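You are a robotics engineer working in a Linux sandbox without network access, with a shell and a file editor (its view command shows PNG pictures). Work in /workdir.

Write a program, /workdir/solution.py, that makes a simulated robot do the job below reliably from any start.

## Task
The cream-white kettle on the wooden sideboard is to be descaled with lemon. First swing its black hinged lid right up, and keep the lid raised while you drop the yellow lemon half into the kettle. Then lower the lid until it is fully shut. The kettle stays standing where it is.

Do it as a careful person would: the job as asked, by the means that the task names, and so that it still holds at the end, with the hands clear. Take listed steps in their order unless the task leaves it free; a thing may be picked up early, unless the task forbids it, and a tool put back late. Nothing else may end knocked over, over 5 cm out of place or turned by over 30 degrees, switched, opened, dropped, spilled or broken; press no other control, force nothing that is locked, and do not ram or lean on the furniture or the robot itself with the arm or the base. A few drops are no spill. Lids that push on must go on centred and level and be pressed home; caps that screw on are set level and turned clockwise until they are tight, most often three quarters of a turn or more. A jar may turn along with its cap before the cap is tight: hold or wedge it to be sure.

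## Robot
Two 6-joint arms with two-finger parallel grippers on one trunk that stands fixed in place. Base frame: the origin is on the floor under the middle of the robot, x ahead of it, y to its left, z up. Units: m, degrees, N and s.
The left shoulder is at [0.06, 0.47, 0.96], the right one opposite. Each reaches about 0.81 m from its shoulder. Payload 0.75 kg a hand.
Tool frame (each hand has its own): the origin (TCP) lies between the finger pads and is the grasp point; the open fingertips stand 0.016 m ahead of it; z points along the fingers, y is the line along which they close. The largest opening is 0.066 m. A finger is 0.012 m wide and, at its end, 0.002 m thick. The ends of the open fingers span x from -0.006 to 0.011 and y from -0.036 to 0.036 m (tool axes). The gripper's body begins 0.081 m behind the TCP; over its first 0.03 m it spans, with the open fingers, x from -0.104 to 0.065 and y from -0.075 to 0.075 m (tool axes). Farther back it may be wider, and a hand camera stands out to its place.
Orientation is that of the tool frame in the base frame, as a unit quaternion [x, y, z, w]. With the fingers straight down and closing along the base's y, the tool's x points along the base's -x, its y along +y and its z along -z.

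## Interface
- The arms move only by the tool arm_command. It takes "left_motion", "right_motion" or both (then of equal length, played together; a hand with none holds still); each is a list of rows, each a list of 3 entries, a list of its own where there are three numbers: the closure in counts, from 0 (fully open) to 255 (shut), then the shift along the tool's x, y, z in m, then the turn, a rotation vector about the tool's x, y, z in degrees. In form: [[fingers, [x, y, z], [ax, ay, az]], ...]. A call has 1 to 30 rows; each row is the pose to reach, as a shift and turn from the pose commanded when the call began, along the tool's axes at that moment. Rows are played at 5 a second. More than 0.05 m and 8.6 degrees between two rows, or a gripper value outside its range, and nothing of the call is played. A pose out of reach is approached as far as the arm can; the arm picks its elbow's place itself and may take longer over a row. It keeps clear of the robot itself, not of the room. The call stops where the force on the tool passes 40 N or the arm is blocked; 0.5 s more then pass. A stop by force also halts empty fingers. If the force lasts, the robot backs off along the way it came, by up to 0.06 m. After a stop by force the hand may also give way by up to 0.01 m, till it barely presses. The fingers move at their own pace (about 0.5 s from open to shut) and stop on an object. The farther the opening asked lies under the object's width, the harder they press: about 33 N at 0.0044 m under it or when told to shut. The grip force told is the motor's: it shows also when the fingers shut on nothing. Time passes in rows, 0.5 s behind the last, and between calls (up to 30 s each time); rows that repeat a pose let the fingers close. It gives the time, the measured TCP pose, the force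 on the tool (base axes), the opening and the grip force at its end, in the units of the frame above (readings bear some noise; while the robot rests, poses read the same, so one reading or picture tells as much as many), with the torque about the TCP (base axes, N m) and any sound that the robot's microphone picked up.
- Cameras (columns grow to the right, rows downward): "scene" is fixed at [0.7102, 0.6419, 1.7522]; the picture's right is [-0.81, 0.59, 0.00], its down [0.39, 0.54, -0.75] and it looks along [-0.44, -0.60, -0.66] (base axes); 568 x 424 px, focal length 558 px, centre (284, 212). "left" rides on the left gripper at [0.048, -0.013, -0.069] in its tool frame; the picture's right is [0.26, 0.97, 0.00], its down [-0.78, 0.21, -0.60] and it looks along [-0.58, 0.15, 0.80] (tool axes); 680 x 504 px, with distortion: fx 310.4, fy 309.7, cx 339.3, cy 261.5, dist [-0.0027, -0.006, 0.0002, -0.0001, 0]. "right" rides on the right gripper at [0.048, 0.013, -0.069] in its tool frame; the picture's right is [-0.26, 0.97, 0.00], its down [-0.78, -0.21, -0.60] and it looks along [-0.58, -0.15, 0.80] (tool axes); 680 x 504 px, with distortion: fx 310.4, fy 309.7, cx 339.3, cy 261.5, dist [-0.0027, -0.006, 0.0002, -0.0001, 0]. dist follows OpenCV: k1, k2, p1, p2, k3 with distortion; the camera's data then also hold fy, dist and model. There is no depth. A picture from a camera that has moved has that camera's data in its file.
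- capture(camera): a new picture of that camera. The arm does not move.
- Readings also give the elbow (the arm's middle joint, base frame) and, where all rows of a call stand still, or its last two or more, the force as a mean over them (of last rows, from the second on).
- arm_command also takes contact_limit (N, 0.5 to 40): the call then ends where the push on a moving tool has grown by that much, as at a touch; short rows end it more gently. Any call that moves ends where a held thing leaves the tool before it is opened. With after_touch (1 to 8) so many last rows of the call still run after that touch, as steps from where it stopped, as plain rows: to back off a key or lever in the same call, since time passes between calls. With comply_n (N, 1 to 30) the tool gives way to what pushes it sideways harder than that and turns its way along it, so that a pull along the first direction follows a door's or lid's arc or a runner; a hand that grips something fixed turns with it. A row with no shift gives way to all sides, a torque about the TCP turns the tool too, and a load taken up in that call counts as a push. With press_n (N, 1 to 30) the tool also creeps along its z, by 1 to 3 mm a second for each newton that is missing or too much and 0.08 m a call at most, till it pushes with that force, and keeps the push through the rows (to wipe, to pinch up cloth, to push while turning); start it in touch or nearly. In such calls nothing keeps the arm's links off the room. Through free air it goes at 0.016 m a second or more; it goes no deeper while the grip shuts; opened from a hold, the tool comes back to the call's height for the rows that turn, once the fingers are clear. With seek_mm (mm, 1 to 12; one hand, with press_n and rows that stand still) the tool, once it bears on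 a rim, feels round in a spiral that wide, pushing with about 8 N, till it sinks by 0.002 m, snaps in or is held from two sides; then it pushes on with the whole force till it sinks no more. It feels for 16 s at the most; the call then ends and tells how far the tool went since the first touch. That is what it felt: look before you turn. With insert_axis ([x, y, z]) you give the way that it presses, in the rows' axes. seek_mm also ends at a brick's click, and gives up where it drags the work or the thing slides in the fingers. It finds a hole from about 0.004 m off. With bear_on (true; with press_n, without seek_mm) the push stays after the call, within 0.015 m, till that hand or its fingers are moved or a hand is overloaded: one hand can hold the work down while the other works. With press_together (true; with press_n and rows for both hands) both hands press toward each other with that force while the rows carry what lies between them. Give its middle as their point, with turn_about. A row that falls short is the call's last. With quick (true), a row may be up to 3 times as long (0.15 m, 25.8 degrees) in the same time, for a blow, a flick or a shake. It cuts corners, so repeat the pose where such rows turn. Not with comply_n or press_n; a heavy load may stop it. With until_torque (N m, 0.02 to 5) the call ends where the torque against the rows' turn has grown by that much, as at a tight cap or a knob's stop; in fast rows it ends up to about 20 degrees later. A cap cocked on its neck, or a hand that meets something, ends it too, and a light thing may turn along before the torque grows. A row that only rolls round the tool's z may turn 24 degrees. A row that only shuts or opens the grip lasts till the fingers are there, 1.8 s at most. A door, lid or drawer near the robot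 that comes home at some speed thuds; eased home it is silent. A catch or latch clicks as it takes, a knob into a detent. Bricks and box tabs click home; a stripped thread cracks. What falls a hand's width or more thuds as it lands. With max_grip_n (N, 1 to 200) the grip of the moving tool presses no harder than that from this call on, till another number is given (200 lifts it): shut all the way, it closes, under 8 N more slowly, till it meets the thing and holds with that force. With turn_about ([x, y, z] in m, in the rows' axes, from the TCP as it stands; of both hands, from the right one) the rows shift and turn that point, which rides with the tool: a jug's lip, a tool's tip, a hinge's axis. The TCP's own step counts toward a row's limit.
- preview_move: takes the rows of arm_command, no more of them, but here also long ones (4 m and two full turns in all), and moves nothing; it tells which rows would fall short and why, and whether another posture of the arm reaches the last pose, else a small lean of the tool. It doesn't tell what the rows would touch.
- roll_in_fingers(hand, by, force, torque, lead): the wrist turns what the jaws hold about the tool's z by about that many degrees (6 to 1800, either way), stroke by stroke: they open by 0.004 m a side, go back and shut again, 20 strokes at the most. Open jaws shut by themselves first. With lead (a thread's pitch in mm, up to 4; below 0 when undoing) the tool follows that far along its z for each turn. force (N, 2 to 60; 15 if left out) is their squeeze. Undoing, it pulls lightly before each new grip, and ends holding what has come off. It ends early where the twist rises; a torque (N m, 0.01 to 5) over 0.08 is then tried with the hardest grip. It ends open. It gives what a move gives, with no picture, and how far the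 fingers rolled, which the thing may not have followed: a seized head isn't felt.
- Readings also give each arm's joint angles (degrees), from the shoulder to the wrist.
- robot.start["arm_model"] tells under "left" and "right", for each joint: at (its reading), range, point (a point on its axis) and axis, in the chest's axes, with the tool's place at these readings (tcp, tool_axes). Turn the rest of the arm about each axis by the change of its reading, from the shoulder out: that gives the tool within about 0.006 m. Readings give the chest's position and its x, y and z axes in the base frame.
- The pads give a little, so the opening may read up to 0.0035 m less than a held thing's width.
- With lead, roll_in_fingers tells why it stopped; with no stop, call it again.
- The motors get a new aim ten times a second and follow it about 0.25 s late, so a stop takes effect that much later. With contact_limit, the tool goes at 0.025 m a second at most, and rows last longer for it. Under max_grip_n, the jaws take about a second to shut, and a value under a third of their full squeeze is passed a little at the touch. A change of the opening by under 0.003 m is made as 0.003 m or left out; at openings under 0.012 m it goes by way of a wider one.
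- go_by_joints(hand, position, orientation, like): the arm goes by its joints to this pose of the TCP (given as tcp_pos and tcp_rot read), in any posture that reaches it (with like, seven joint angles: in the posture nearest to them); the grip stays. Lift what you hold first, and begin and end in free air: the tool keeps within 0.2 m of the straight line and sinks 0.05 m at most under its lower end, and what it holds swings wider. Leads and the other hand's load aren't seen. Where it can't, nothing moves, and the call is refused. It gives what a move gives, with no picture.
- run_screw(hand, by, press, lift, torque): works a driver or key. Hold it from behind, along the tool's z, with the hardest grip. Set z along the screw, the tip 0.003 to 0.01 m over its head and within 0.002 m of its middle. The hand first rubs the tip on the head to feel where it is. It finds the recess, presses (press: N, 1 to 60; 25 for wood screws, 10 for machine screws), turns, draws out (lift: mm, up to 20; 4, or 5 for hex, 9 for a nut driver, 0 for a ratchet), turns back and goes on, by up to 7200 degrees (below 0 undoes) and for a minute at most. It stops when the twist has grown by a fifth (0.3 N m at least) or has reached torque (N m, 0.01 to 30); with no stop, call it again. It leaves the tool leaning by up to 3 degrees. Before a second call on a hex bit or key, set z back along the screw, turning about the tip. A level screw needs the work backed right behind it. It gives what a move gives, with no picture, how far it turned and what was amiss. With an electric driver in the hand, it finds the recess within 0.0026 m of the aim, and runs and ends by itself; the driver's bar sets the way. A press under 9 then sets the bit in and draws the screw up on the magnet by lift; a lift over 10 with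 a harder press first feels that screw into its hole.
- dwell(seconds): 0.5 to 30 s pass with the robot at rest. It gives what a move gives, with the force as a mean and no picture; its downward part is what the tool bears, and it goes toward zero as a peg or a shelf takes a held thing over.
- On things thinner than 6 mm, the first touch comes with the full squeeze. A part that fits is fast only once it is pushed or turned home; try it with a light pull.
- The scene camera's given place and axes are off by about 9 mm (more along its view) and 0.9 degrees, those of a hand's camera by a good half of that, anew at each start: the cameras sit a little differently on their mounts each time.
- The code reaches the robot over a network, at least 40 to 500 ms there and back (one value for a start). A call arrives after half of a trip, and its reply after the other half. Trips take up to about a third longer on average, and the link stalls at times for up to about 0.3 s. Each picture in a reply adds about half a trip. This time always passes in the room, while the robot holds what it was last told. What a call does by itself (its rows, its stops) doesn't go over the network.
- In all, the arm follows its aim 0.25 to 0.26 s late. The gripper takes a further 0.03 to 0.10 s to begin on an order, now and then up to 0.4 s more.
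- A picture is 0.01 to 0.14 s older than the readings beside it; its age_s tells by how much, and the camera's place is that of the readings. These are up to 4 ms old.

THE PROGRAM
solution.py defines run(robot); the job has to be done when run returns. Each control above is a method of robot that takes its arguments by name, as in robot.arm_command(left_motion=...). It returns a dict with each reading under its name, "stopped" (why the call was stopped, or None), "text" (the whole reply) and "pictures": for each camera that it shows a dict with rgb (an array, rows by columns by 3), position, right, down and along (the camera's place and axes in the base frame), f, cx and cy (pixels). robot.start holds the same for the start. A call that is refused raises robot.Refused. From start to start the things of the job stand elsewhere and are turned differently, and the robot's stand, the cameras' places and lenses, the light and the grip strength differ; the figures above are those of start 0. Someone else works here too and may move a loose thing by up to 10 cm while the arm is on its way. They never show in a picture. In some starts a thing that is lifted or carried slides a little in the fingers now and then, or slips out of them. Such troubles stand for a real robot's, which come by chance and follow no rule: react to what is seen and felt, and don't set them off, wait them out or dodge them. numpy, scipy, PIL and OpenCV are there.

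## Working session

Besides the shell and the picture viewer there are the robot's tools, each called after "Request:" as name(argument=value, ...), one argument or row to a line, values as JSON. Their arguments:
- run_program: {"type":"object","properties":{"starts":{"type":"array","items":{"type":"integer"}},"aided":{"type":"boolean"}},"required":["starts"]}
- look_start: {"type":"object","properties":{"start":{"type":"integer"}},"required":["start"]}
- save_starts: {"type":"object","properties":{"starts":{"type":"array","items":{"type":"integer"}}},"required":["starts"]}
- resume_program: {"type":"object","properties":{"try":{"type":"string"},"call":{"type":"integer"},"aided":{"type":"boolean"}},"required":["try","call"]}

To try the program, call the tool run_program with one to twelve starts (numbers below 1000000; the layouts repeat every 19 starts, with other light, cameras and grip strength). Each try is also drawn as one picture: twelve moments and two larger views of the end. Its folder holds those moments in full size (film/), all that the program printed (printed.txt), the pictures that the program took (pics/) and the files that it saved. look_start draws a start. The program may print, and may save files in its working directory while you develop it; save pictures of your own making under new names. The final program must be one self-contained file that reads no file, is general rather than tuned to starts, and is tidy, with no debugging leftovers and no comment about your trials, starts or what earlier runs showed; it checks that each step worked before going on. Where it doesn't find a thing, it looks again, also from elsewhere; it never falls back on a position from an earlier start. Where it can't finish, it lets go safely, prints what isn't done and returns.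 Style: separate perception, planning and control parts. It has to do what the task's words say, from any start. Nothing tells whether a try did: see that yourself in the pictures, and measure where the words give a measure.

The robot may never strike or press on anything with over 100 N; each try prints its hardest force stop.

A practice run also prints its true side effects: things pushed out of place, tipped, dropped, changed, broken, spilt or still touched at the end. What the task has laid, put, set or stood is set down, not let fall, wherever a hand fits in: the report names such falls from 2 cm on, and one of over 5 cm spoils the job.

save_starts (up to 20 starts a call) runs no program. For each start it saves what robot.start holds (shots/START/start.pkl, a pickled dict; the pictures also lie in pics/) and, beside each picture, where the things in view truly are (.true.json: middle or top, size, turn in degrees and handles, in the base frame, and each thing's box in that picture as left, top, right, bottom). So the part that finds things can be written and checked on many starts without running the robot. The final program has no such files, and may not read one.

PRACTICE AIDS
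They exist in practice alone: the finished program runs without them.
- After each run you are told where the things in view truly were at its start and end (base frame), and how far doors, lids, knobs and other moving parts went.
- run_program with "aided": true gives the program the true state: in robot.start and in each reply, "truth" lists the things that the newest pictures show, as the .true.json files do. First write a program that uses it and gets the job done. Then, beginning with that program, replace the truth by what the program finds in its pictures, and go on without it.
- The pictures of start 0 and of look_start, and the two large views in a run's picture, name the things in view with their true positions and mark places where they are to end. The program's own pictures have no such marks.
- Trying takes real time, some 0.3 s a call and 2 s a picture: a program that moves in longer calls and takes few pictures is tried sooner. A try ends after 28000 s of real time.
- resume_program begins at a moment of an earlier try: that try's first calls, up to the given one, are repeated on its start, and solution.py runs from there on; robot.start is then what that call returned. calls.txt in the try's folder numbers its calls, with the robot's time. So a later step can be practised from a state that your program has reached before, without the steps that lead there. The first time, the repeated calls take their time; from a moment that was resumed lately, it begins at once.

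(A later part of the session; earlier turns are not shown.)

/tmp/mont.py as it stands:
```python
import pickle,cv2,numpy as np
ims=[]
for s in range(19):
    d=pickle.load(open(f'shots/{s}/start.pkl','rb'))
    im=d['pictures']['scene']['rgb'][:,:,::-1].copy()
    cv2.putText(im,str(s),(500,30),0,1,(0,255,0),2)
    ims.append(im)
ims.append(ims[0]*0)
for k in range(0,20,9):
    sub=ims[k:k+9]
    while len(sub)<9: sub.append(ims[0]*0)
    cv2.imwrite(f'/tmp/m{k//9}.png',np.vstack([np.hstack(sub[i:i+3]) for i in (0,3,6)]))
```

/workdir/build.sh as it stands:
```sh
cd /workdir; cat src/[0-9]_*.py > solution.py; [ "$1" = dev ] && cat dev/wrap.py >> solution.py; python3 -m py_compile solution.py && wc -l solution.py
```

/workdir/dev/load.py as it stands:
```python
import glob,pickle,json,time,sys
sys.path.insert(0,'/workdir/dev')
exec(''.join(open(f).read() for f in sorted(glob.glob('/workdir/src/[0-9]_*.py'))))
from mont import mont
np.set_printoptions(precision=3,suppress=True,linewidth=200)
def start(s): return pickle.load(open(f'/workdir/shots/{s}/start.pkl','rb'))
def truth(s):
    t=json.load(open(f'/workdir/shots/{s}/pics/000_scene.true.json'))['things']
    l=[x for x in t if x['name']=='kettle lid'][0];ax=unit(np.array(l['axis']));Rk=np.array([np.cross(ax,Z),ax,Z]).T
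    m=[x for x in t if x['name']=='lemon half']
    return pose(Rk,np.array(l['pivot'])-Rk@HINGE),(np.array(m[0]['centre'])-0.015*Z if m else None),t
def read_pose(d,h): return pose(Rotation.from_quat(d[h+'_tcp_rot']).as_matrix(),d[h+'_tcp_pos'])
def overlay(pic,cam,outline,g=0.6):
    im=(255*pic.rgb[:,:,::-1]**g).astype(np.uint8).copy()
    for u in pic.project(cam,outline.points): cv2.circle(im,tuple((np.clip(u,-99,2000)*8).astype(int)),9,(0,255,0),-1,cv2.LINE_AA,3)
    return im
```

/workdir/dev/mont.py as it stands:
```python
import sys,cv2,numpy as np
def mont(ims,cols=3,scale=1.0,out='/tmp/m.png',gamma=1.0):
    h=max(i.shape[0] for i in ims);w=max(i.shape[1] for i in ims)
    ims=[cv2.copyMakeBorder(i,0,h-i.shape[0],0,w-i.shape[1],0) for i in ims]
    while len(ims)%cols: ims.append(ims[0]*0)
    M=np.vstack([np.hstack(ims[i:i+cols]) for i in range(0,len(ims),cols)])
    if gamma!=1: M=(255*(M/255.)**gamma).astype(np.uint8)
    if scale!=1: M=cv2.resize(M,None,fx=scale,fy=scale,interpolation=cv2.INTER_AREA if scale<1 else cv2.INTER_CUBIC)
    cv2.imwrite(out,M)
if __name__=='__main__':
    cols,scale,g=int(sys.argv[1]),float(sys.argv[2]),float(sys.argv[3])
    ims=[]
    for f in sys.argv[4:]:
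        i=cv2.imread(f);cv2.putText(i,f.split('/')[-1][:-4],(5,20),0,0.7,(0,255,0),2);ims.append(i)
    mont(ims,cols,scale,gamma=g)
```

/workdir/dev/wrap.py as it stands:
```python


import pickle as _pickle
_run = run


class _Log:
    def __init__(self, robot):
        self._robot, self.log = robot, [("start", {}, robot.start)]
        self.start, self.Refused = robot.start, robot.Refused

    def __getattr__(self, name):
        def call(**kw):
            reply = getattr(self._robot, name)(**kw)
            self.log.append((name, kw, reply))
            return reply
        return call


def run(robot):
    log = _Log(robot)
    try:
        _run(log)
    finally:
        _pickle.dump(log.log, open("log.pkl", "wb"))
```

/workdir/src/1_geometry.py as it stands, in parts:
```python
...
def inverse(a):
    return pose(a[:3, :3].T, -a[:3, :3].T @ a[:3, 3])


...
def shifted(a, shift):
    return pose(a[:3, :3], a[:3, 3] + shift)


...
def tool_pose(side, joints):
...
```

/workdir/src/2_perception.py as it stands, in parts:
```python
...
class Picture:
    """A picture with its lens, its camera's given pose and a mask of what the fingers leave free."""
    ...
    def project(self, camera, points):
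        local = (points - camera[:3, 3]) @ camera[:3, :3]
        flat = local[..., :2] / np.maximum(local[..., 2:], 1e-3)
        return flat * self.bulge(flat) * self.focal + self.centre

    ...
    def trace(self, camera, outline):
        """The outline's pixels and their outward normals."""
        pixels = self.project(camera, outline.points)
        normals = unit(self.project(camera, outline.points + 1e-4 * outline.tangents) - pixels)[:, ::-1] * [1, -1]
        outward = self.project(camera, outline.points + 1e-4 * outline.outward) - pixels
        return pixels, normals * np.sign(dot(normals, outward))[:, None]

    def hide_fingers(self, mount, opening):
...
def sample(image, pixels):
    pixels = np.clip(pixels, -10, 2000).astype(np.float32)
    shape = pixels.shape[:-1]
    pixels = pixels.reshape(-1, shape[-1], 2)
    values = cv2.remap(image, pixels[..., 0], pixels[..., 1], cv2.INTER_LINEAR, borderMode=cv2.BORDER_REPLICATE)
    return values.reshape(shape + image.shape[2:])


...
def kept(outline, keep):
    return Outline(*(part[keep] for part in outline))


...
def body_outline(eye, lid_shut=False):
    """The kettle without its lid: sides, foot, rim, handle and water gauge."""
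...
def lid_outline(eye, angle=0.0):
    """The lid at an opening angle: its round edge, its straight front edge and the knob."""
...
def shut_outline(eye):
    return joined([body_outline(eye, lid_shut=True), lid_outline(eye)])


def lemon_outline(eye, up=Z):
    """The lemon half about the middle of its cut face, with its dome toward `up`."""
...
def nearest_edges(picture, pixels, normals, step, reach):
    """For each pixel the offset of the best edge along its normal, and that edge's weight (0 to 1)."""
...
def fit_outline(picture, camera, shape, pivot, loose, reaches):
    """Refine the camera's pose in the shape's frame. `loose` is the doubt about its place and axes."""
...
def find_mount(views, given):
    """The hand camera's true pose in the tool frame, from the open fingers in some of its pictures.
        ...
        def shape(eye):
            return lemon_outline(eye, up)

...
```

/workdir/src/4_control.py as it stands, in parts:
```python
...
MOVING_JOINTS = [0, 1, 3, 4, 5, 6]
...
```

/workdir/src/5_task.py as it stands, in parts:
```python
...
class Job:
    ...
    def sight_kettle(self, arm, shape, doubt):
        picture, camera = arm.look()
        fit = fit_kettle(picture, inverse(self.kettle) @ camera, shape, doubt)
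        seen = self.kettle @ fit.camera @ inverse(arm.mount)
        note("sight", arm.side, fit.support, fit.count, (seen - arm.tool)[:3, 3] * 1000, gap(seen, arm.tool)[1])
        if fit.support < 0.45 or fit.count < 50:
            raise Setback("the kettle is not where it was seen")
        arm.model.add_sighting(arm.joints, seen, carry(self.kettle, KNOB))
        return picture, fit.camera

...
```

```bash
cd /workdir; cat >> dev/wrap.py <<'EOF'


_n = [0]


def _draw(pic, cam, outline, text):
    im = (255 * pic.rgb[:, :, ::-1] ** 0.6).astype(np.uint8).copy()
    for u in pic.project(cam, outline.points):
        ok = sample(pic.free, u[None])[0] > 0.5
        cv2.circle(im, tuple((np.clip(u, -99, 2000) * 8).astype(int)), 9, (0, 255, 0) if ok else (255, 0, 0), -1, cv2.LINE_AA, 3)
    cv2.putText(im, "%d %s" % (_n[0], text), (5, 22), 0, 0.8, (0, 255, 255), 2)
    cv2.imwrite("fit%02d.jpg" % _n[0], im)
    _n[0] += 1


_fk, _fl = fit_kettle, fit_lemon


def fit_kettle(picture, camera, shape, doubt):
    f = _fk(picture, camera, shape, doubt)
    _draw(picture, f.camera, shape(f.camera[:3, 3]), "%.2f %d" % (f.support, f.count))
    return f


def fit_lemon(picture, camera, place):
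    r = _fl(picture, camera, place)
    _draw(picture, shifted(camera, -r[0]), lemon_outline(camera[:3, 3] - r[0]), "%.2f" % r[1])
    return r
EOF
sed -i 's/fit.support < 0.45 or fit.count < 50/fit.support < 0.45 or fit.count < 30/' src/5_task.py; sh build.sh dev; ls runs/004_start0 runs/004_start0/pics; cd dev; python3 mont.py 3 0.8 0.6 ../runs/004_start0/pics/*right.png
```

```text
1075 solution.py
runs/004_start0:
calls.txt
film
film.png
log.pkl
pics
printed.txt
solution.py

runs/004_start0/pics:
000_left.json
000_left.png
000_right.json
000_right.png
000_scene.json
000_scene.png
001_scene.json
001_scene.png
013_right.json
013_right.png
015_right.json
015_right.png
018_right.json
018_right.png
```

View /tmp/m.png

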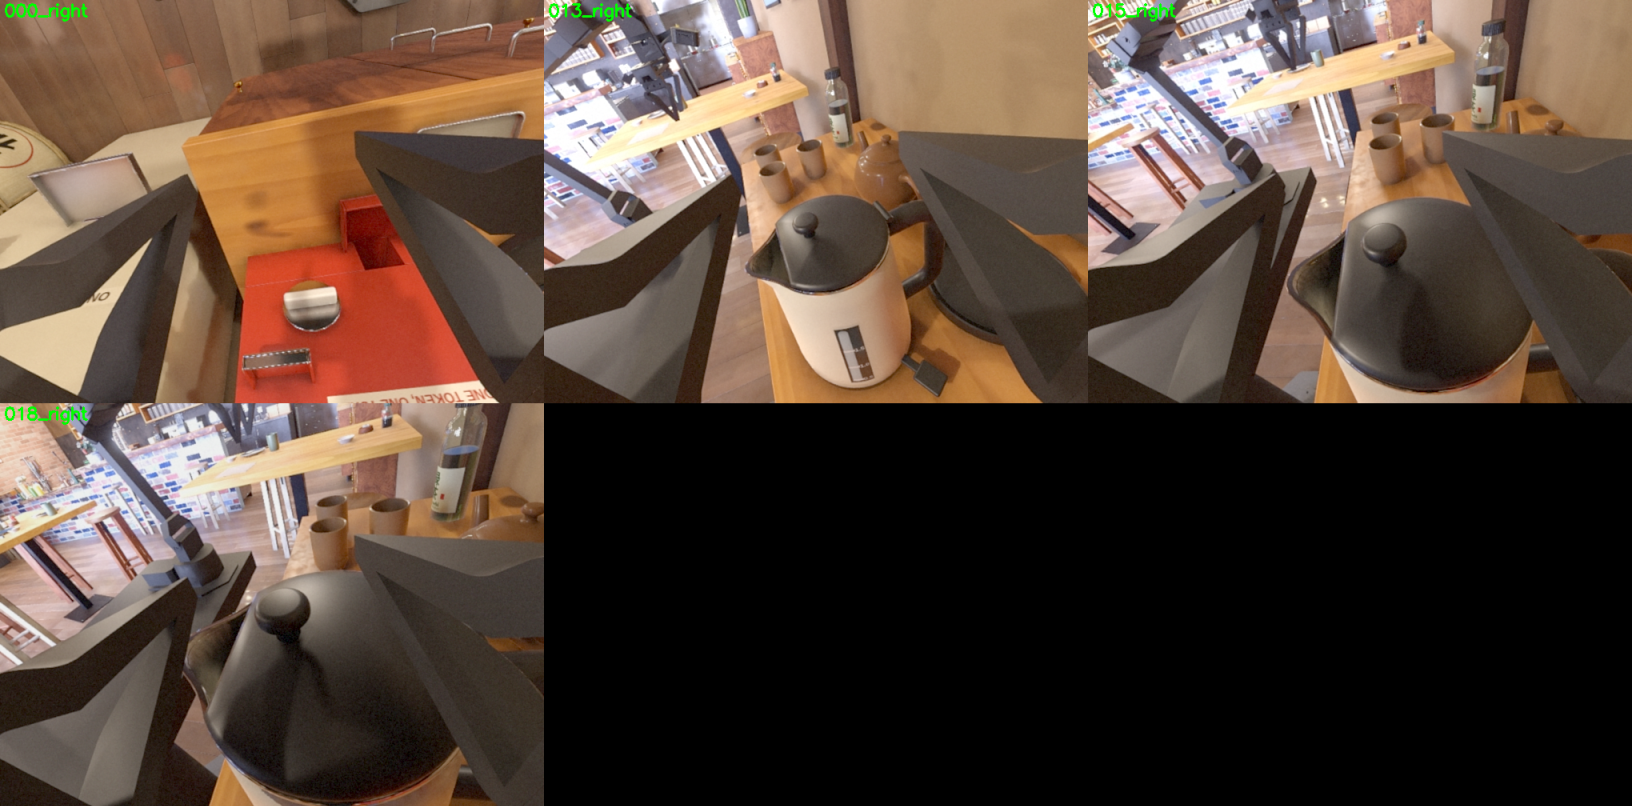

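Request:
run_program(
  starts=[0],
)

```text
start 0: the program ran to its end; ended at 119 s after 75 calls; force stops 0; side effects: none; picture: runs/005_start0/film.png
truly, at the start (base frame, m): kettle lid middle [0.483, -0.011, 1.099], turned to -0.0 degrees (shut 0.0, open 82.0); lemon half middle [0.433, 0.156, 0.915], turned -135.0 degrees; kettle middle [0.511, -0.012, 0.998], turned 0.0 degrees; tea cup middle [0.45, 0.488, 0.944], turned 0.0 degrees; tea cup middle [0.45, 0.368, 0.944], turned 5.0 degrees; capsule knob middle [0.56, -0.46, 1.02], turned to -0.0 degrees (shut 0.0, open 360.0); toy capsule middle [0.613, -0.451, 1.182], turned -1.0 degrees; toy capsule middle [0.612, -0.39, 1.182], turned 0.0 degrees; beer ticket key middle [0.486, -0.755, 1.17], slid to -0.0 (shut 0.0, open 0.004); toy capsule middle [0.612, -0.327, 1.182], turned 7.0 degrees; tea cup middle [0.56, 0.418, 0.944], turned 0.0 degrees; edamame ticket key middle [0.486, -0.755, 1.27], slid to -0.0 (shut 0.0, open 0.004); token tray middle [0.43, -0.22, 0.906], turned 0.0 degrees; green tea bottle cap middle [0.69, 0.52, 1.111], turned -90.0 degrees; green tea bottle middle [0.69, 0.52, 1.009], turned -90.0 degrees; candle drawer middle [0.493, 0.435, 0.757], slid to 0.0 (shut 0.0, open 0.32)
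truly, at the end (base frame, m): kettle lid middle [0.483, -0.011, 1.102], turned to 2.9 degrees (shut 0.0, open 82.0); lemon half middle [0.481, -0.052, 0.933], turned -100.0 degrees; kettle middle [0.511, -0.012, 0.998], turned -2.0 degrees; toy capsule middle [0.612, -0.327, 1.182], turned 7.0 degrees; kettle switch middle [0.532, -0.109, 0.922], turned to 0.0 degrees (shut 0.0, open 14.0); toy capsule middle [0.612, -0.39, 1.182], turned 0.0 degrees; teapot lid middle [0.67, 0.215, 1.029], turned -90.0 degrees; token tray middle [0.43, -0.22, 0.906], turned 0.0 degrees; brass token middle [0.43, -0.26, 0.905], turned -160.0 degrees; tea cup middle [0.45, 0.368, 0.944], turned 5.0 degrees; teapot middle [0.67, 0.219, 0.959], turned -90.0 degrees; toy capsule middle [0.613, -0.451, 1.182], turned -1.0 degrees; kettle base middle [0.69, -0.034, 0.911], turned -90.0 degrees; capsule knob middle [0.56, -0.46, 1.02], turned to -0.0 degrees (shut 0.0, open 360.0); tea cup middle [0.56, 0.418, 0.944], turned 0.0 degrees
truly, parts that move: kettle lid turns from 0 (shut) to 82 (open) degrees: -0 at the start, -0 to 82 on the way, 2.9 at the end; capsule knob turns from 0 (shut) to 360 (open) degrees: -0 at the start, -0 to -0 on the way, -0 at the end; beer ticket key slides from 0 (shut) to 4 (open) mm: -0 at the start, -0 to -0 on the way, -0 at the end; edamame ticket key slides from 0 (shut) to 4 (open) mm: -0 at the start, -0 to -0 on the way, -0 at the end; candle drawer slides from 0 (shut) to 320 (open) mm: 0 at the start, 0 to 0 on the way, 0 at the end; kettle switch turns from 0 (shut) to 14 (open) degrees: -0 at the start, -0 to -0 on the way, 0 at the end; guest stick drawer slides from 0 (shut) to 320 (open) mm: 0 at the start, 0 to 0 on the way, 0 at the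 end
4387] 0.7772
at knob (np.float64(0.0011570807074149337), np.float64(0.5415734021194214)) [-0.0936, 1.3963, 0.9598, -0.6499, -0.1116, -0.3749] [0.15, 1.05, 0.25, 0.35, 0.35, 0.0]
knob 0.0227 (np.float64(0.0007324596460114509), np.float64(0.46951205450414907))
lid 13.6667 13.5487 0.0227 [-0.1264, 0.4663, 0.0796] [0.3761, 0.1147, 0.9001]
   view 0.64 16 [-2.6276, -2.2453, -8.8437] 3.0856
lid 27.3333 27.0916 0.0227 [-0.0601, 0.7161, 0.8077] [0.1278, 0.1543, 0.8108]
   view 0.25 7 [-1.4854, -5.2896, -8.3882] 1.2117
lid 41.0 41.0637 0.0227 [-0.1111, 1.0823, 1.1178] [0.1219, 0.2214, 0.6499]
   view 0.3478 8 [-37.5972, 6.584, 0.006] 0.6712
lid 54.6667 55.4253 0.0227 [0.1555, 0.0752, 0.8925] [0.0883, 0.121, -0.2369]
   view 0.0526 1 [0.6782, 0.7265, -1.09] 0.0145
lid 68.3333 68.7193 0.0227 [0.007, 1.0494, 1.3927] [0.1944, -0.0783, -0.0908]
   view 0.0 0 [5.7948, 5.9107, 5.6726] 0.0
lid 82.0 82.5297 0.0227 [0.0648, 0.9041, 1.4407] [0.5624, 0.0086, -0.4465]
   view 0.0 0 [0.0, 0.0, 0.0] 0.0
mount left [1.4659, -6.547, -0.693]
sight left 0.6375 102 [-12.1247, -7.2112, -0.531] 5.5461
lid seen (np.float64(81.0), np.float64(0.32764152208054875))
mount left [1.4446, -6.6159, -0.6771]
lemon [array([0.41518162, 0.1544946 , 0.9       ])] [0.4162, 0.1576, 0.9019] 0.95
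mount left [1.4471, -6.5841, -0.6723]
lemon [array([0.41589666, 0.15257669, 0.9       ])] [0.417, 0.1561, 0.9026] 0.9831
lemon [array([0.41565444, 0.15274608, 0.9       ])] [0.4174, 0.1561, 0.9034] 0.9333
at lemon [0.5972, -0.494, 2.6254]
lemon [array([0.41589078, 0.15287199, 0.9       ])] [0.4184, 0.1556, 0.9041] 0.7018
lemon width 0.0538
lemon width 0.0538
lemon width 0.0538
lid 68.3333 67.7209 0.0227 [0.3525, -0.3043, 1.2611] [0.3044, 0.1107, 0.4274]
   view 0.0 0 [0.0, 0.0, 0.0] 0.0
lid 54.6667 54.4095 0.0227 [-0.049, 0.3883, 0.4248] [0.2746, 0.2417, 0.2986]
   view 0.1667 4 [-21.9133, -3.9504, 1.2598] 0.1939
lid 41.0 40.5258 0.0227 [-0.3023, 0.7628, -0.1641] [0.162, 0.3235, 0.5286]
   view 0.1429 5 [0.7622, -9.4945, -6.9606] 0.3606
lid 27.3333 27.7062 0.0227 [-0.0902, 0.2726, 0.0073] [0.1586, 0.1156, 0.2589]
   view 0.2812 9 [-5.1448, -3.1147, -18.2931] 2.1248
lid 13.6667 13.7581 0.0227 [0.149, 0.2104, 0.9724] [0.1373, -0.0023, 0.3882]
   view 0.6 12 [0.0681, -5.1369, -4.5784] 2.0969
lid 0.0 3.0399 0.0227 [0.3676, -0.1828, 1.0702] [-0.4866, -0.6844, -1.7201]
   view 0.0 0 [0.0, 0.0, 0.0] 0.0
sight right 0.7784 144 [3.2153, -1.8131, -4.0843] 0.9253
lid seen (np.float64(-3.5), np.float64(0.5725910838770236))
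```

View /workdir/runs/005_start0/film.png

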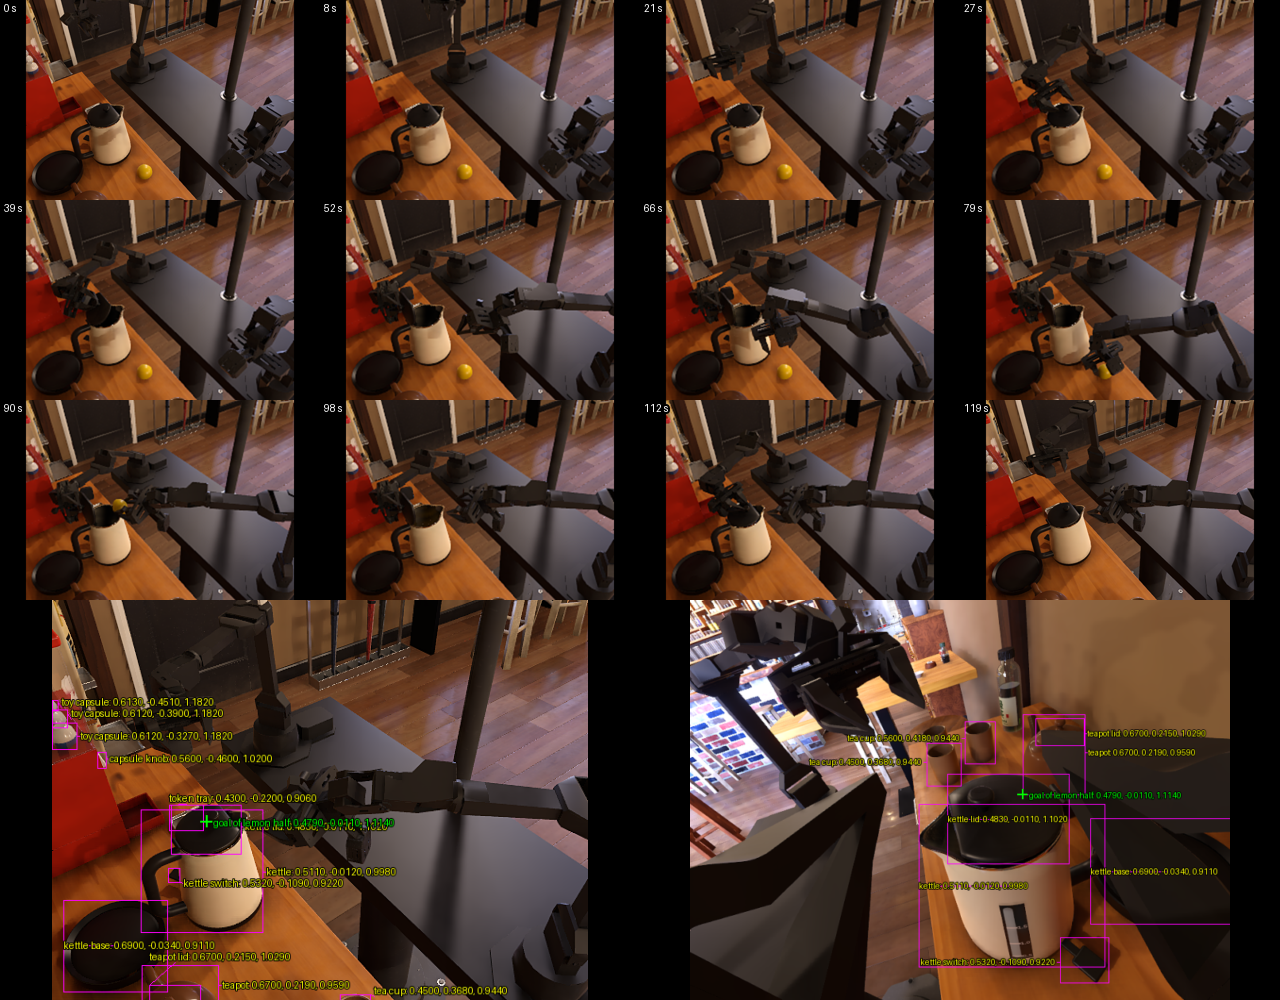

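```bash
cd /workdir/runs/005_start0; ls . pics | grep -v json | tr '\n' ' '; python3 ../../dev/mont.py 4 0.62 1 fit0{3,4,6,9}.jpg fit1{0,1,3,4}.jpg fit2{0,1}.jpg; cp /tmp/m.png /tmp/m1.png;  python3 ../../dev/mont.py 3 0.8 0.6 $(ls pics/*left.png | tail -3)
```

```text
.: calls.txt film film.png fit00.jpg fit01.jpg fit02.jpg fit03.jpg fit04.jpg fit05.jpg fit06.jpg fit07.jpg fit08.jpg fit09.jpg fit10.jpg fit11.jpg fit12.jpg fit13.jpg fit14.jpg fit15.jpg fit16.jpg fit17.jpg fit18.jpg fit19.jpg fit20.jpg fit21.jpg log.pkl pics printed.txt solution.py  pics: 000_left.png 000_right.png 000_scene.png 001_scene.png 013_right.png 015_right.png 018_right.png 020_right.png 024_right.png 026_right.png 029_right.png 031_right.png 033_right.png 036_right.png 046_left.png 049_left.png 051_left.png 056_left.png 058_left.png 062_left.png 070_left.png 072_left.png 076_right.png 078_right.png 081_right.png 083_right.png 085_right.png 088_right.png 093_right.png 
```

View /tmp/m1.png

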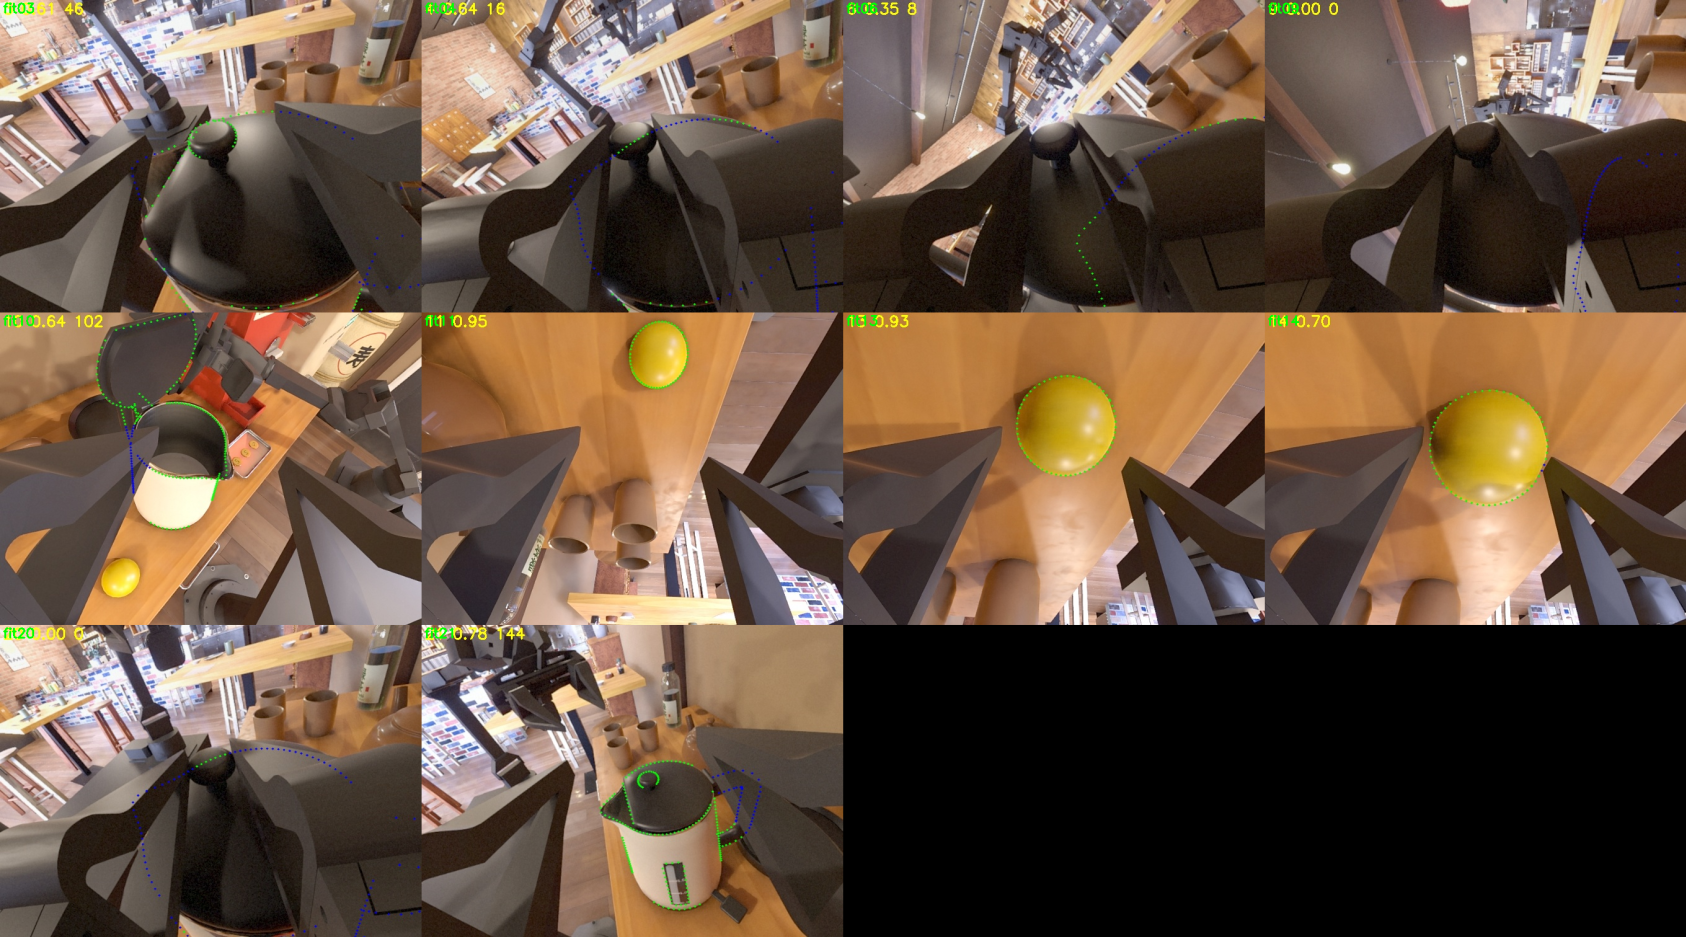

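View /tmp/m.png

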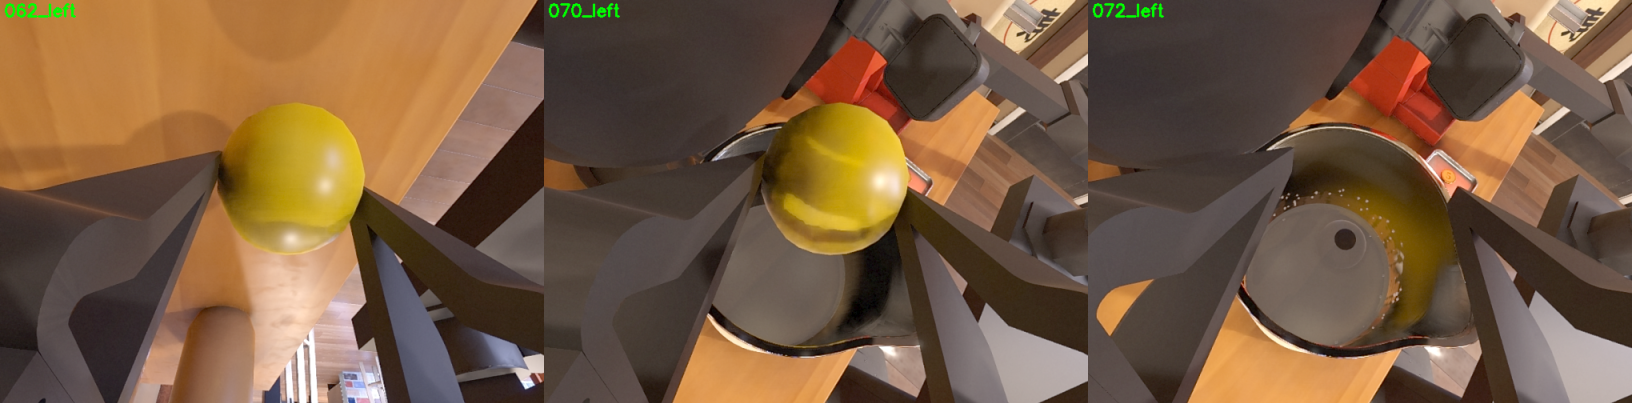

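```bash
cd /workdir/dev; cat > lg.py <<'EOF'
from load import *
run=sys.argv[1];log=pickle.load(open(glob.glob(f'/workdir/runs/{run}*/log.pkl')[0],'rb'))
a,b=(int(sys.argv[2]),int(sys.argv[3])) if len(sys.argv)>2 else (0,999)
for i,(n,kw,r) in enumerate(log):
    if not a<=i<=b: continue
    if n=='capture': print(i,'capture',kw['camera']);continue
    if n=='start': continue
    h=kw.get('hand') or ('left' if 'left_motion' in kw else 'right')
    extra={k:v for k,v in r.items() if not k.startswith(('left','right','chest')) and k not in('text','time','pictures') and v}
    print(i,n[:3],h[0],len(kw.get(h+'_motion',[])),r['time'],r[h+'_tcp_pos'],'F',r[h+'_force'],r[h+'_grip_width'],r[h+'_grasp_force'],extra)
EOF
python3 lg.py 005 15 200 | grep -v capture; python3 - <<'EOF'
import cv2,numpy as np
i=cv2.imread('/workdir/runs/005_start0/pics/072_left.png')[120:470,150:520]
cv2.imwrite('/tmp/m.png',cv2.resize((255*(i/255)**.55).astype('uint8'),None,fx=2.5,fy=2.5,interpolation=cv2.INTER_CUBIC))
EOF
```

```text
15 arm r 5 30.1 [0.4533, -0.019, 1.1177] F [-22.1, -10.5, -4.4] 0.066 0.1 {}
17 arm r 4 32.4 [0.4541, -0.0188, 1.1178] F [-6.4, -2.7, 1.4] 0.0227 32.9 {}
18 arm r 7 34.4 [0.4617, -0.0179, 1.1338] F [-26.8, -15.0, -7.1] 0.0227 32.6 {}
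20 arm r 7 36.9 [0.4728, -0.0172, 1.1473] F [-5.0, -5.2, -0.5] 0.0227 32.4 {}
22 arm r 7 39.3 [0.4873, -0.0167, 1.1583] F [-29.6, -17.2, -7.9] 0.0227 32.8 {}
24 arm r 7 41.7 [0.5035, -0.0161, 1.1656] F [-28.1, -15.5, -6.4] 0.0227 33.0 {}
26 arm r 7 44.2 [0.5207, -0.0154, 1.1689] F [-28.3, -15.2, -4.9] 0.0227 32.9 {}
28 arm r 7 46.5 [0.5383, -0.0148, 1.1682] F [-29.2, -13.8, -5.0] 0.0227 33.5 {}
30 arm l 20 51.8 [0.4328, 0.2077, 1.17] F [-10.3, 7.4, -8.4] 0.066 0.0 {}
31 arm l 10 54.4 [0.41, 0.0772, 1.2038] F [-6.3, 7.5, -3.2] 0.066 0.1 {}
32 arm l 3 55.6 [0.3947, 0.072, 1.2142] F [0.1, -0.3, -8.1] 0.066 0.1 {}
33 arm l 3 56.8 [0.3817, 0.0689, 1.2306] F [1.9, -3.0, -8.0] 0.066 0.0 {}
34 arm l 3 58.0 [0.3677, 0.0662, 1.2457] F [0.7, -1.3, -8.9] 0.066 0.0 {}
35 arm l 3 59.2 [0.3876, 0.074, 1.227] F [0.6, 0.2, 7.2] 0.066 0.1 {}
36 arm l 2 60.2 [0.3963, 0.0725, 1.216] F [0.6, -2.3, 7.2] 0.066 0.1 {}
38 arm l 18 65.7 [0.4457, 0.1651, 1.0637] F [-8.3, 6.3, -3.3] 0.066 0.1 {}
40 arm l 9 69.1 [0.4274, 0.1619, 0.9652] F [18.2, -16.1, 2.4] 0.066 0.0 {}
42 arm l 6 71.8 [0.4335, 0.1616, 0.9477] F [2.5, -2.2, 5.7] 0.066 0.0 {}
43 arm l 3 73.0 [0.432, 0.1614, 0.9407] F [4.2, -2.7, 5.8] 0.066 0.1 {}
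44 arm l 2 74.0 [0.4314, 0.1596, 0.9439] F [-14.8, 12.8, -3.6] 0.066 0.0 {}
46 arm l 6 76.0 [0.4314, 0.1589, 0.9215] F [3.8, -2.2, 6.3] 0.066 0.1 {}
48 arm l 4 78.7 [0.4309, 0.1593, 0.9184] F [-1.5, 2.1, 4.9] 0.0538 10.1 {}
49 arm l 11 81.5 [0.4308, 0.1585, 0.9561] F [-1.9, 0.4, -8.6] 0.0538 9.5 {}
51 arm l 9 84.3 [0.4299, 0.1597, 1.0563] F [-20.0, 17.6, -13.2] 0.0538 9.6 {}
52 arm l 20 89.1 [0.438, 0.0589, 1.1545] F [16.7, -13.7, 6.2] 0.0538 9.6 {}
53 arm l 2 90.0 [0.4378, 0.0597, 1.1618] F [15.2, -13.1, 5.9] 0.0538 9.8 {}
54 arm l 7 92.0 [0.4755, 0.0025, 1.1258] F [-13.3, 14.4, -6.3] 0.0538 9.4 {}
55 arm l 2 93.0 [0.4759, -0.0003, 1.1326] F [-5.5, 5.6, -0.1] 0.0538 9.6 {}
57 arm l 4 94.8 [0.4758, -0.0006, 1.1327] F [-7.6, 8.6, -2.2] 0.0658 0.0 {'heard': 'thud'}
59 arm l 11 97.8 [0.4123, 0.1033, 1.1853] F [11.6, -12.3, 5.8] 0.0658 0.0 {}
60 arm r 7 99.8 [0.5198, -0.0161, 1.169] F [20.4, 12.2, -0.3] 0.0227 32.8 {}
62 arm r 7 102.2 [0.5024, -0.0165, 1.1651] F [29.9, 16.5, 2.2] 0.0227 32.9 {}
64 arm r 7 104.6 [0.4861, -0.0174, 1.1577] F [32.0, 16.2, 3.2] 0.0227 33.0 {}
66 arm r 7 107.0 [0.473, -0.0177, 1.1472] F [28.3, 15.7, 2.6] 0.0227 32.5 {}
68 arm r 7 109.5 [0.4619, -0.0176, 1.1335] F [25.2, 11.6, 1.8] 0.0227 33.0 {}
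70 arm r 7 111.9 [0.4543, -0.0172, 1.1215] F [24.6, 10.9, 2.9] 0.0227 32.9 {}
72 arm r 4 114.7 [0.4543, -0.0173, 1.1213] F [-5.6, -3.7, -1.9] 0.0658 0.1 {}
73 arm r 7 116.7 [0.4547, -0.0262, 1.1686] F [20.9, 10.9, 4.0] 0.0658 0.0 {}
74 arm r 9 119.1 [0.4315, -0.105, 1.2108] F [13.9, 6.8, 3.2] 0.0658 0.0 {}
```

View /tmp/m.png

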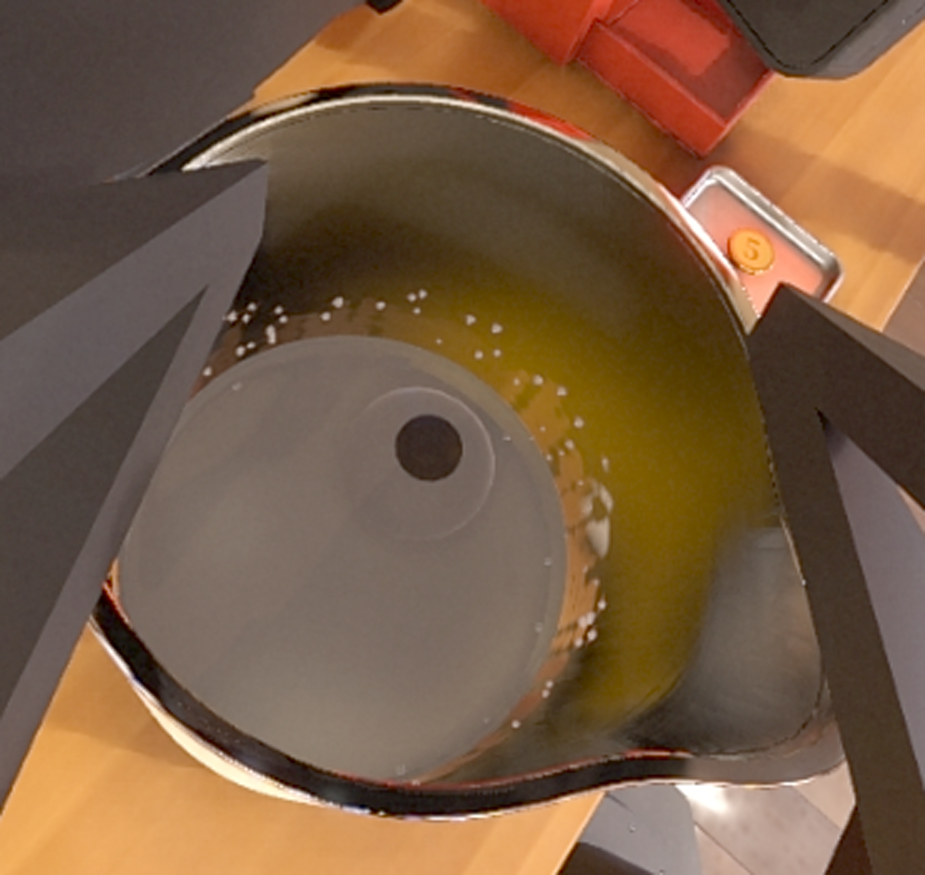

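```bash
cd /workdir; sed -n '68,76p' runs/005_start0/calls.txt | cut -c1-150; cat src/1_geometry.py > solution.py; cat >> solution.py <<'EOF'
def run(robot):
    r=robot.dwell(seconds=0.5)
    R=Rotation.from_quat(r['right_tcp_rot']).as_matrix()
    def step(dz,g=255):
        r=robot.arm_command(right_motion=[[g,(R.T@[0,0,dz]).tolist(),[0,0,0]]]*2)
        l=[t for t in r['truth']['things'] if t['name']=='kettle lid'] if isinstance(r.get('truth'),dict) else [t for t in r.get('truth',[]) if t['name']=='kettle lid']
        print(dz,r['right_tcp_pos'],r['right_force'],r.get('heard'),r['stopped'],r['right_grip_width'],[{k:v for k,v in t.items() if k in('turned_to','angle','value','at')} for t in l])
        return r
    for i in range(10): r=step(-0.002)
    print(r.get('truth'))
    step(0,0);step(0.02,0);step(0.03,0)
EOF
```

```text
68 109.5 s arm_command
69 109.5 s capture
70 111.9 s arm_command
71 112.0 s capture
72 114.7 s arm_command
73 116.7 s arm_command
74 119.1 s arm_command
75 119.2 s capture
```

Request:
resume_program(
  try="005_start0",
  call=70,
)

```text
start 0: the program ran to its end; ended at 126 s after 14 calls; force stops 0; side effects: none; picture: runs/006_start0/film.png
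truly, at the start (base frame, m): kettle lid middle [0.483, -0.011, 1.099], turned to -0.0 degrees (shut 0.0, open 82.0); lemon half middle [0.433, 0.156, 0.915], turned -135.0 degrees; kettle middle [0.511, -0.012, 0.998], turned 0.0 degrees; tea cup middle [0.45, 0.488, 0.944], turned 0.0 degrees; tea cup middle [0.45, 0.368, 0.944], turned 5.0 degrees; capsule knob middle [0.56, -0.46, 1.02], turned to -0.0 degrees (shut 0.0, open 360.0); toy capsule middle [0.613, -0.451, 1.182], turned -1.0 degrees; toy capsule middle [0.612, -0.39, 1.182], turned 0.0 degrees; beer ticket key middle [0.486, -0.755, 1.17], slid to -0.0 (shut 0.0, open 0.004); toy capsule middle [0.612, -0.327, 1.182], turned 7.0 degrees; tea cup middle [0.56, 0.418, 0.944], turned 0.0 degrees; edamame ticket key middle [0.486, -0.755, 1.27], slid to -0.0 (shut 0.0, open 0.004); token tray middle [0.43, -0.22, 0.906], turned 0.0 degrees; green tea bottle cap middle [0.69, 0.52, 1.111], turned -90.0 degrees; green tea bottle middle [0.69, 0.52, 1.009], turned -90.0 degrees; candle drawer middle [0.493, 0.435, 0.757], slid to 0.0 (shut 0.0, open 0.32)
truly, at the end (base frame, m): kettle lid middle [0.483, -0.011, 1.099], turned to -0.0 degrees (shut 0.0, open 82.0); lemon half middle [0.481, -0.052, 0.933], turned -100.0 degrees; kettle middle [0.511, -0.012, 0.998], turned -2.0 degrees; kettle switch middle [0.532, -0.109, 0.922], turned to 0.0 degrees (shut 0.0, open 14.0); teapot lid middle [0.67, 0.215, 1.029], turned -90.0 degrees; token tray middle [0.43, -0.22, 0.906], turned 0.0 degrees; toy capsule middle [0.612, -0.327, 1.182], turned 7.0 degrees; kettle base middle [0.69, -0.034, 0.911], turned -90.0 degrees; tea cup middle [0.45, 0.368, 0.944], turned 5.0 degrees; teapot middle [0.67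, 0.219, 0.959], turned -90.0 degrees; toy capsule middle [0.612, -0.39, 1.182], turned 0.0 degrees; tea cup middle [0.56, 0.418, 0.944], turned 0.0 degrees
truly, parts that move: kettle lid turns from 0 (shut) to 82 (open) degrees: -0 at the start, -0 to 82 on the way, -0 at the end; capsule knob turns from 0 (shut) to 360 (open) degrees: -0 at the start, -0 to -0 on the way, -0 at the end; beer ticket key slides from 0 (shut) to 4 (open) mm: -0 at the start, -0 to -0 on the way, -0 at the end; edamame ticket key slides from 0 (shut) to 4 (open) mm: -0 at the start, -0 to -0 on the way, -0 at the end; candle drawer slides from 0 (shut) to 320 (open) mm: 0 at the start, 0 to 0 on the way, 0 at the end; kettle switch turns from 0 (shut) to 14 (open) degrees: -0 at the start, -0 to -0 on the way, 0 at the end; guest stick drawer slides from 0 (shut) to 320 (open) mm: 0 at the start, 0 to 0 on the way, 0 at the end
-0.002 [0.4544, -0.0171, 1.1211] [13.8, 6.1, 0.3] None None 0.0227 []
-0.002 [0.4544, -0.0171, 1.1209] [24.1, 11.3, 4.4] None None 0.0227 []
-0.002 [0.4543, -0.0171, 1.1208] [23.1, 10.7, 5.2] None None 0.0227 []
-0.002 [0.4542, -0.0172, 1.1209] [23.7, 12.4, 6.4] None None 0.0227 []
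-0.002 [0.4541, -0.0172, 1.1207] [23.3, 12.3, 6.8] None None 0.0227 []
-0.002 [0.454, -0.0173, 1.1205] [25.0, 12.5, 7.0] None None 0.0227 []
-0.002 [0.4539, -0.0174, 1.1201] [15.9, 8.3, 6.3] None None 0.0227 []
-0.002 [0.4537, -0.0171, 1.1196] [21.4, 11.4, 8.2] None None 0.0227 []
-0.002 [0.4535, -0.0172, 1.1191] [22.0, 12.9, 8.5] None None 0.0227 []
-0.002 [0.4534, -0.0172, 1.1186] [22.8, 13.6, 9.4] click None 0.0227 []
None
0 [0.4524, -0.0179, 1.1147] [2.3, 0.3, 1.6] None None 0.0656 []
0.02 [0.453, -0.0177, 1.1264] [-11.0, -6.8, -6.8] None None 0.0656 []
0.03 [0.4516, -0.0186, 1.1609] [-16.5, -9.3, -6.7] None None 0.0656 []
```

```bash
cd /workdir/dev; cat > t4.py <<'EOF'
from load import *
log=pickle.load(open('../runs/005_start0/log.pkl','rb'));K,L,_=truth(0);d=log[0][2];h='right'
caps=[(i,r['pictures'][h]) for i,(n,kw,r) in enumerate(log) if n=='capture' and kw['camera']==h]
g=inverse(read_pose(d,h))@Picture(d['pictures'][h]).pose;m=find_mount([d['pictures'][h]]+[c[1] for c in caps[:2]],g);ims=[]
for i,data in(caps[0],caps[-1]):
    q=np.array(log[i-1][2][h+'_joint angles'])[MOVING_JOINTS];p=Picture(data);p.hide_fingers(m,.066)
    f=fit_kettle(p,inverse(K)@tool_pose(h,q)@m,shut_outline,0.04)
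    f=fit_outline(p,f.camera,lambda e:body_outline(e,True),0.17*Z,(0.02,3),(6,4,3))
    print(f.support,f.count)
    for a in np.arange(-3,8.):
        o=lid_outline(f.camera[:3,3],a);o=kept(o,sample(p.free,p.project(f.camera,o.points))>.5);px,n=p.trace(f.camera,o);off,w=nearest_edges(p,px,n,o.step,3);ok=(abs(off)<1)*w
        print(a,ok[o.step.any(1)].sum().round(1),ok[~o.step.any(1)].sum().round(1),end=' | ')
    print()
    c=p.project(f.camera,np.array([0,0,.2])).astype(int)
    for im in((255*p.rgb[:,:,::-1]**.55).astype('uint8'),overlay(p,f.camera,shut_outline(f.camera[:3,3]))): ims.append(im[c[1]-90:c[1]+90,c[0]-130:c[0]+130])
mont(ims,2,3)
EOF
python3 t4.py
```

```text
0.7950310559006211 128
-3.0 7.0 19.0 | -2.0 9.0 21.0 | -1.0 10.9 30.0 | 0.0 13.4 20.0 | 1.0 2.2 9.0 | 2.0 1.0 8.0 | 3.0 1.0 6.0 | 4.0 0.9 6.1 | 5.0 0.9 6.0 | 6.0 0.8 7.1 | 7.0 0.8 6.7 | 
0.8153846153846154 106
-3.0 3.1 18.4 | -2.0 3.2 17.5 | -1.0 5.0 17.1 | 0.0 7.9 18.9 | 1.0 8.8 23.0 | 2.0 13.2 26.0 | 3.0 10.9 20.0 | 4.0 4.6 14.0 | 5.0 1.5 12.6 | 6.0 0.5 11.5 | 7.0 1.4 9.4 | 
```

View /tmp/m.png

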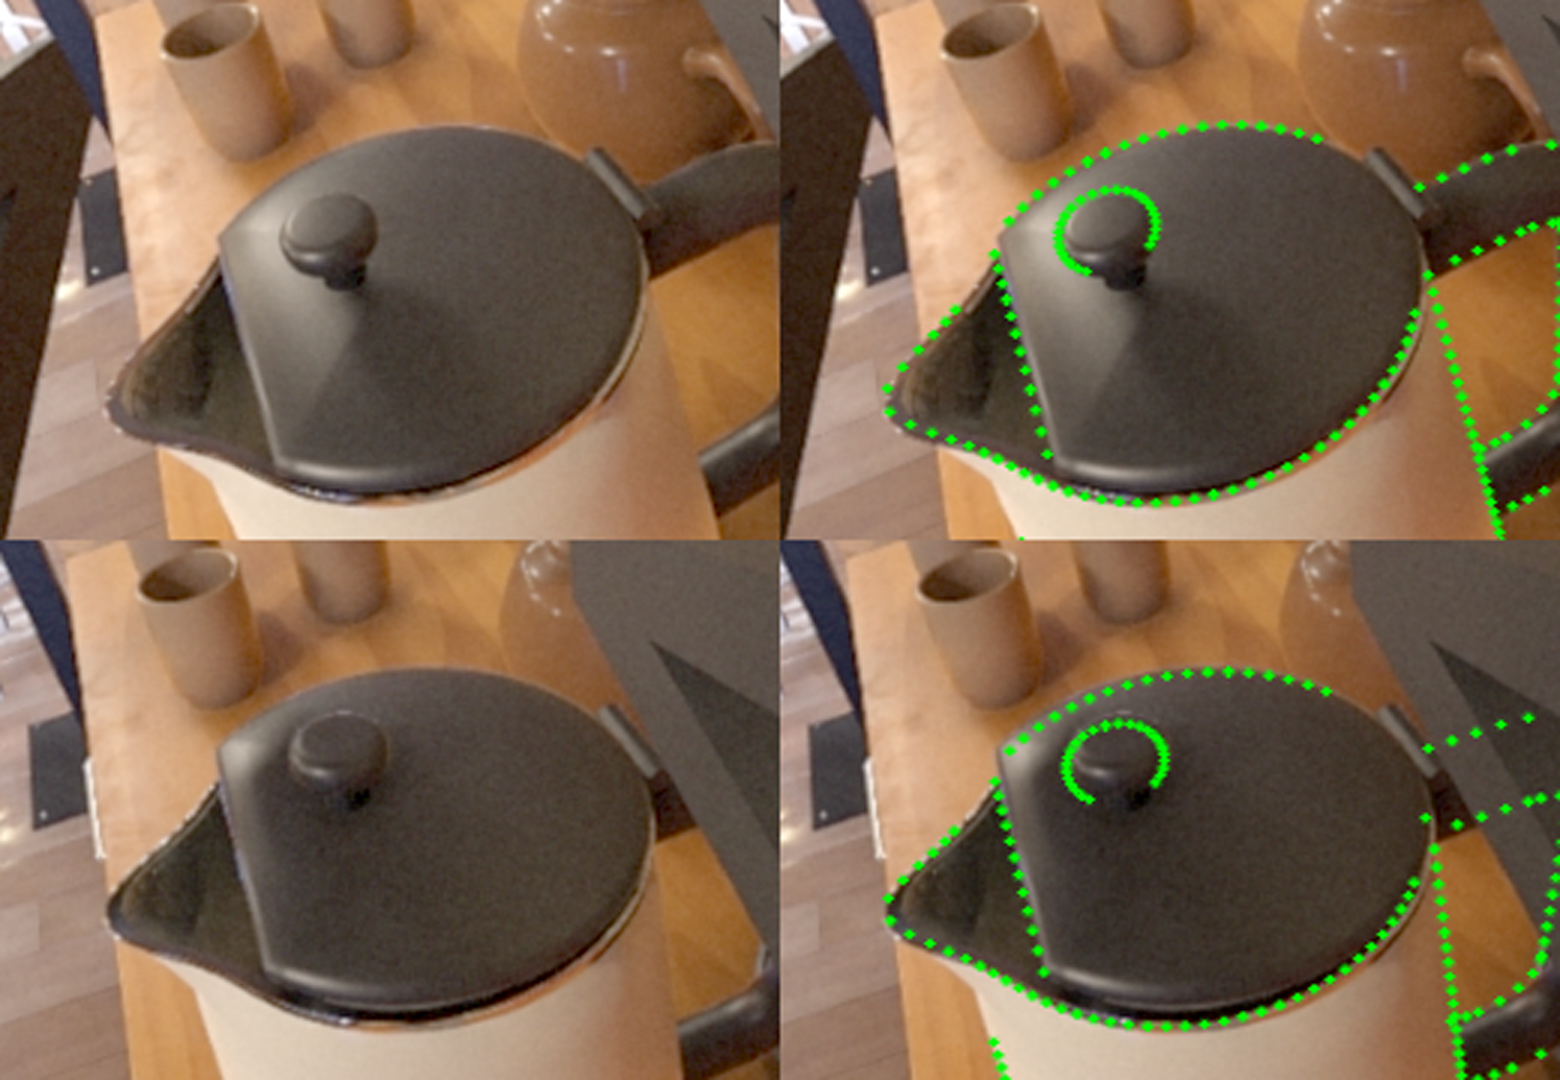

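```bash
cd /workdir; cat src/1_geometry.py > solution.py; cat >> solution.py <<'EOF'
def run(robot):
    r=robot.arm_command(right_motion=[[0,[0,0,0],[0,0,0]]]*4);print(r.get('heard'))
    r=robot.arm_command(right_motion=[[0,[0,0,-0.02],[0,0,0]],[0,[0,0,-0.04],[0,0,0]]]);print(r.get('heard'))
    r=robot.dwell(seconds=3);print(r.get('heard'))
EOF
```

```text
(no output)
```

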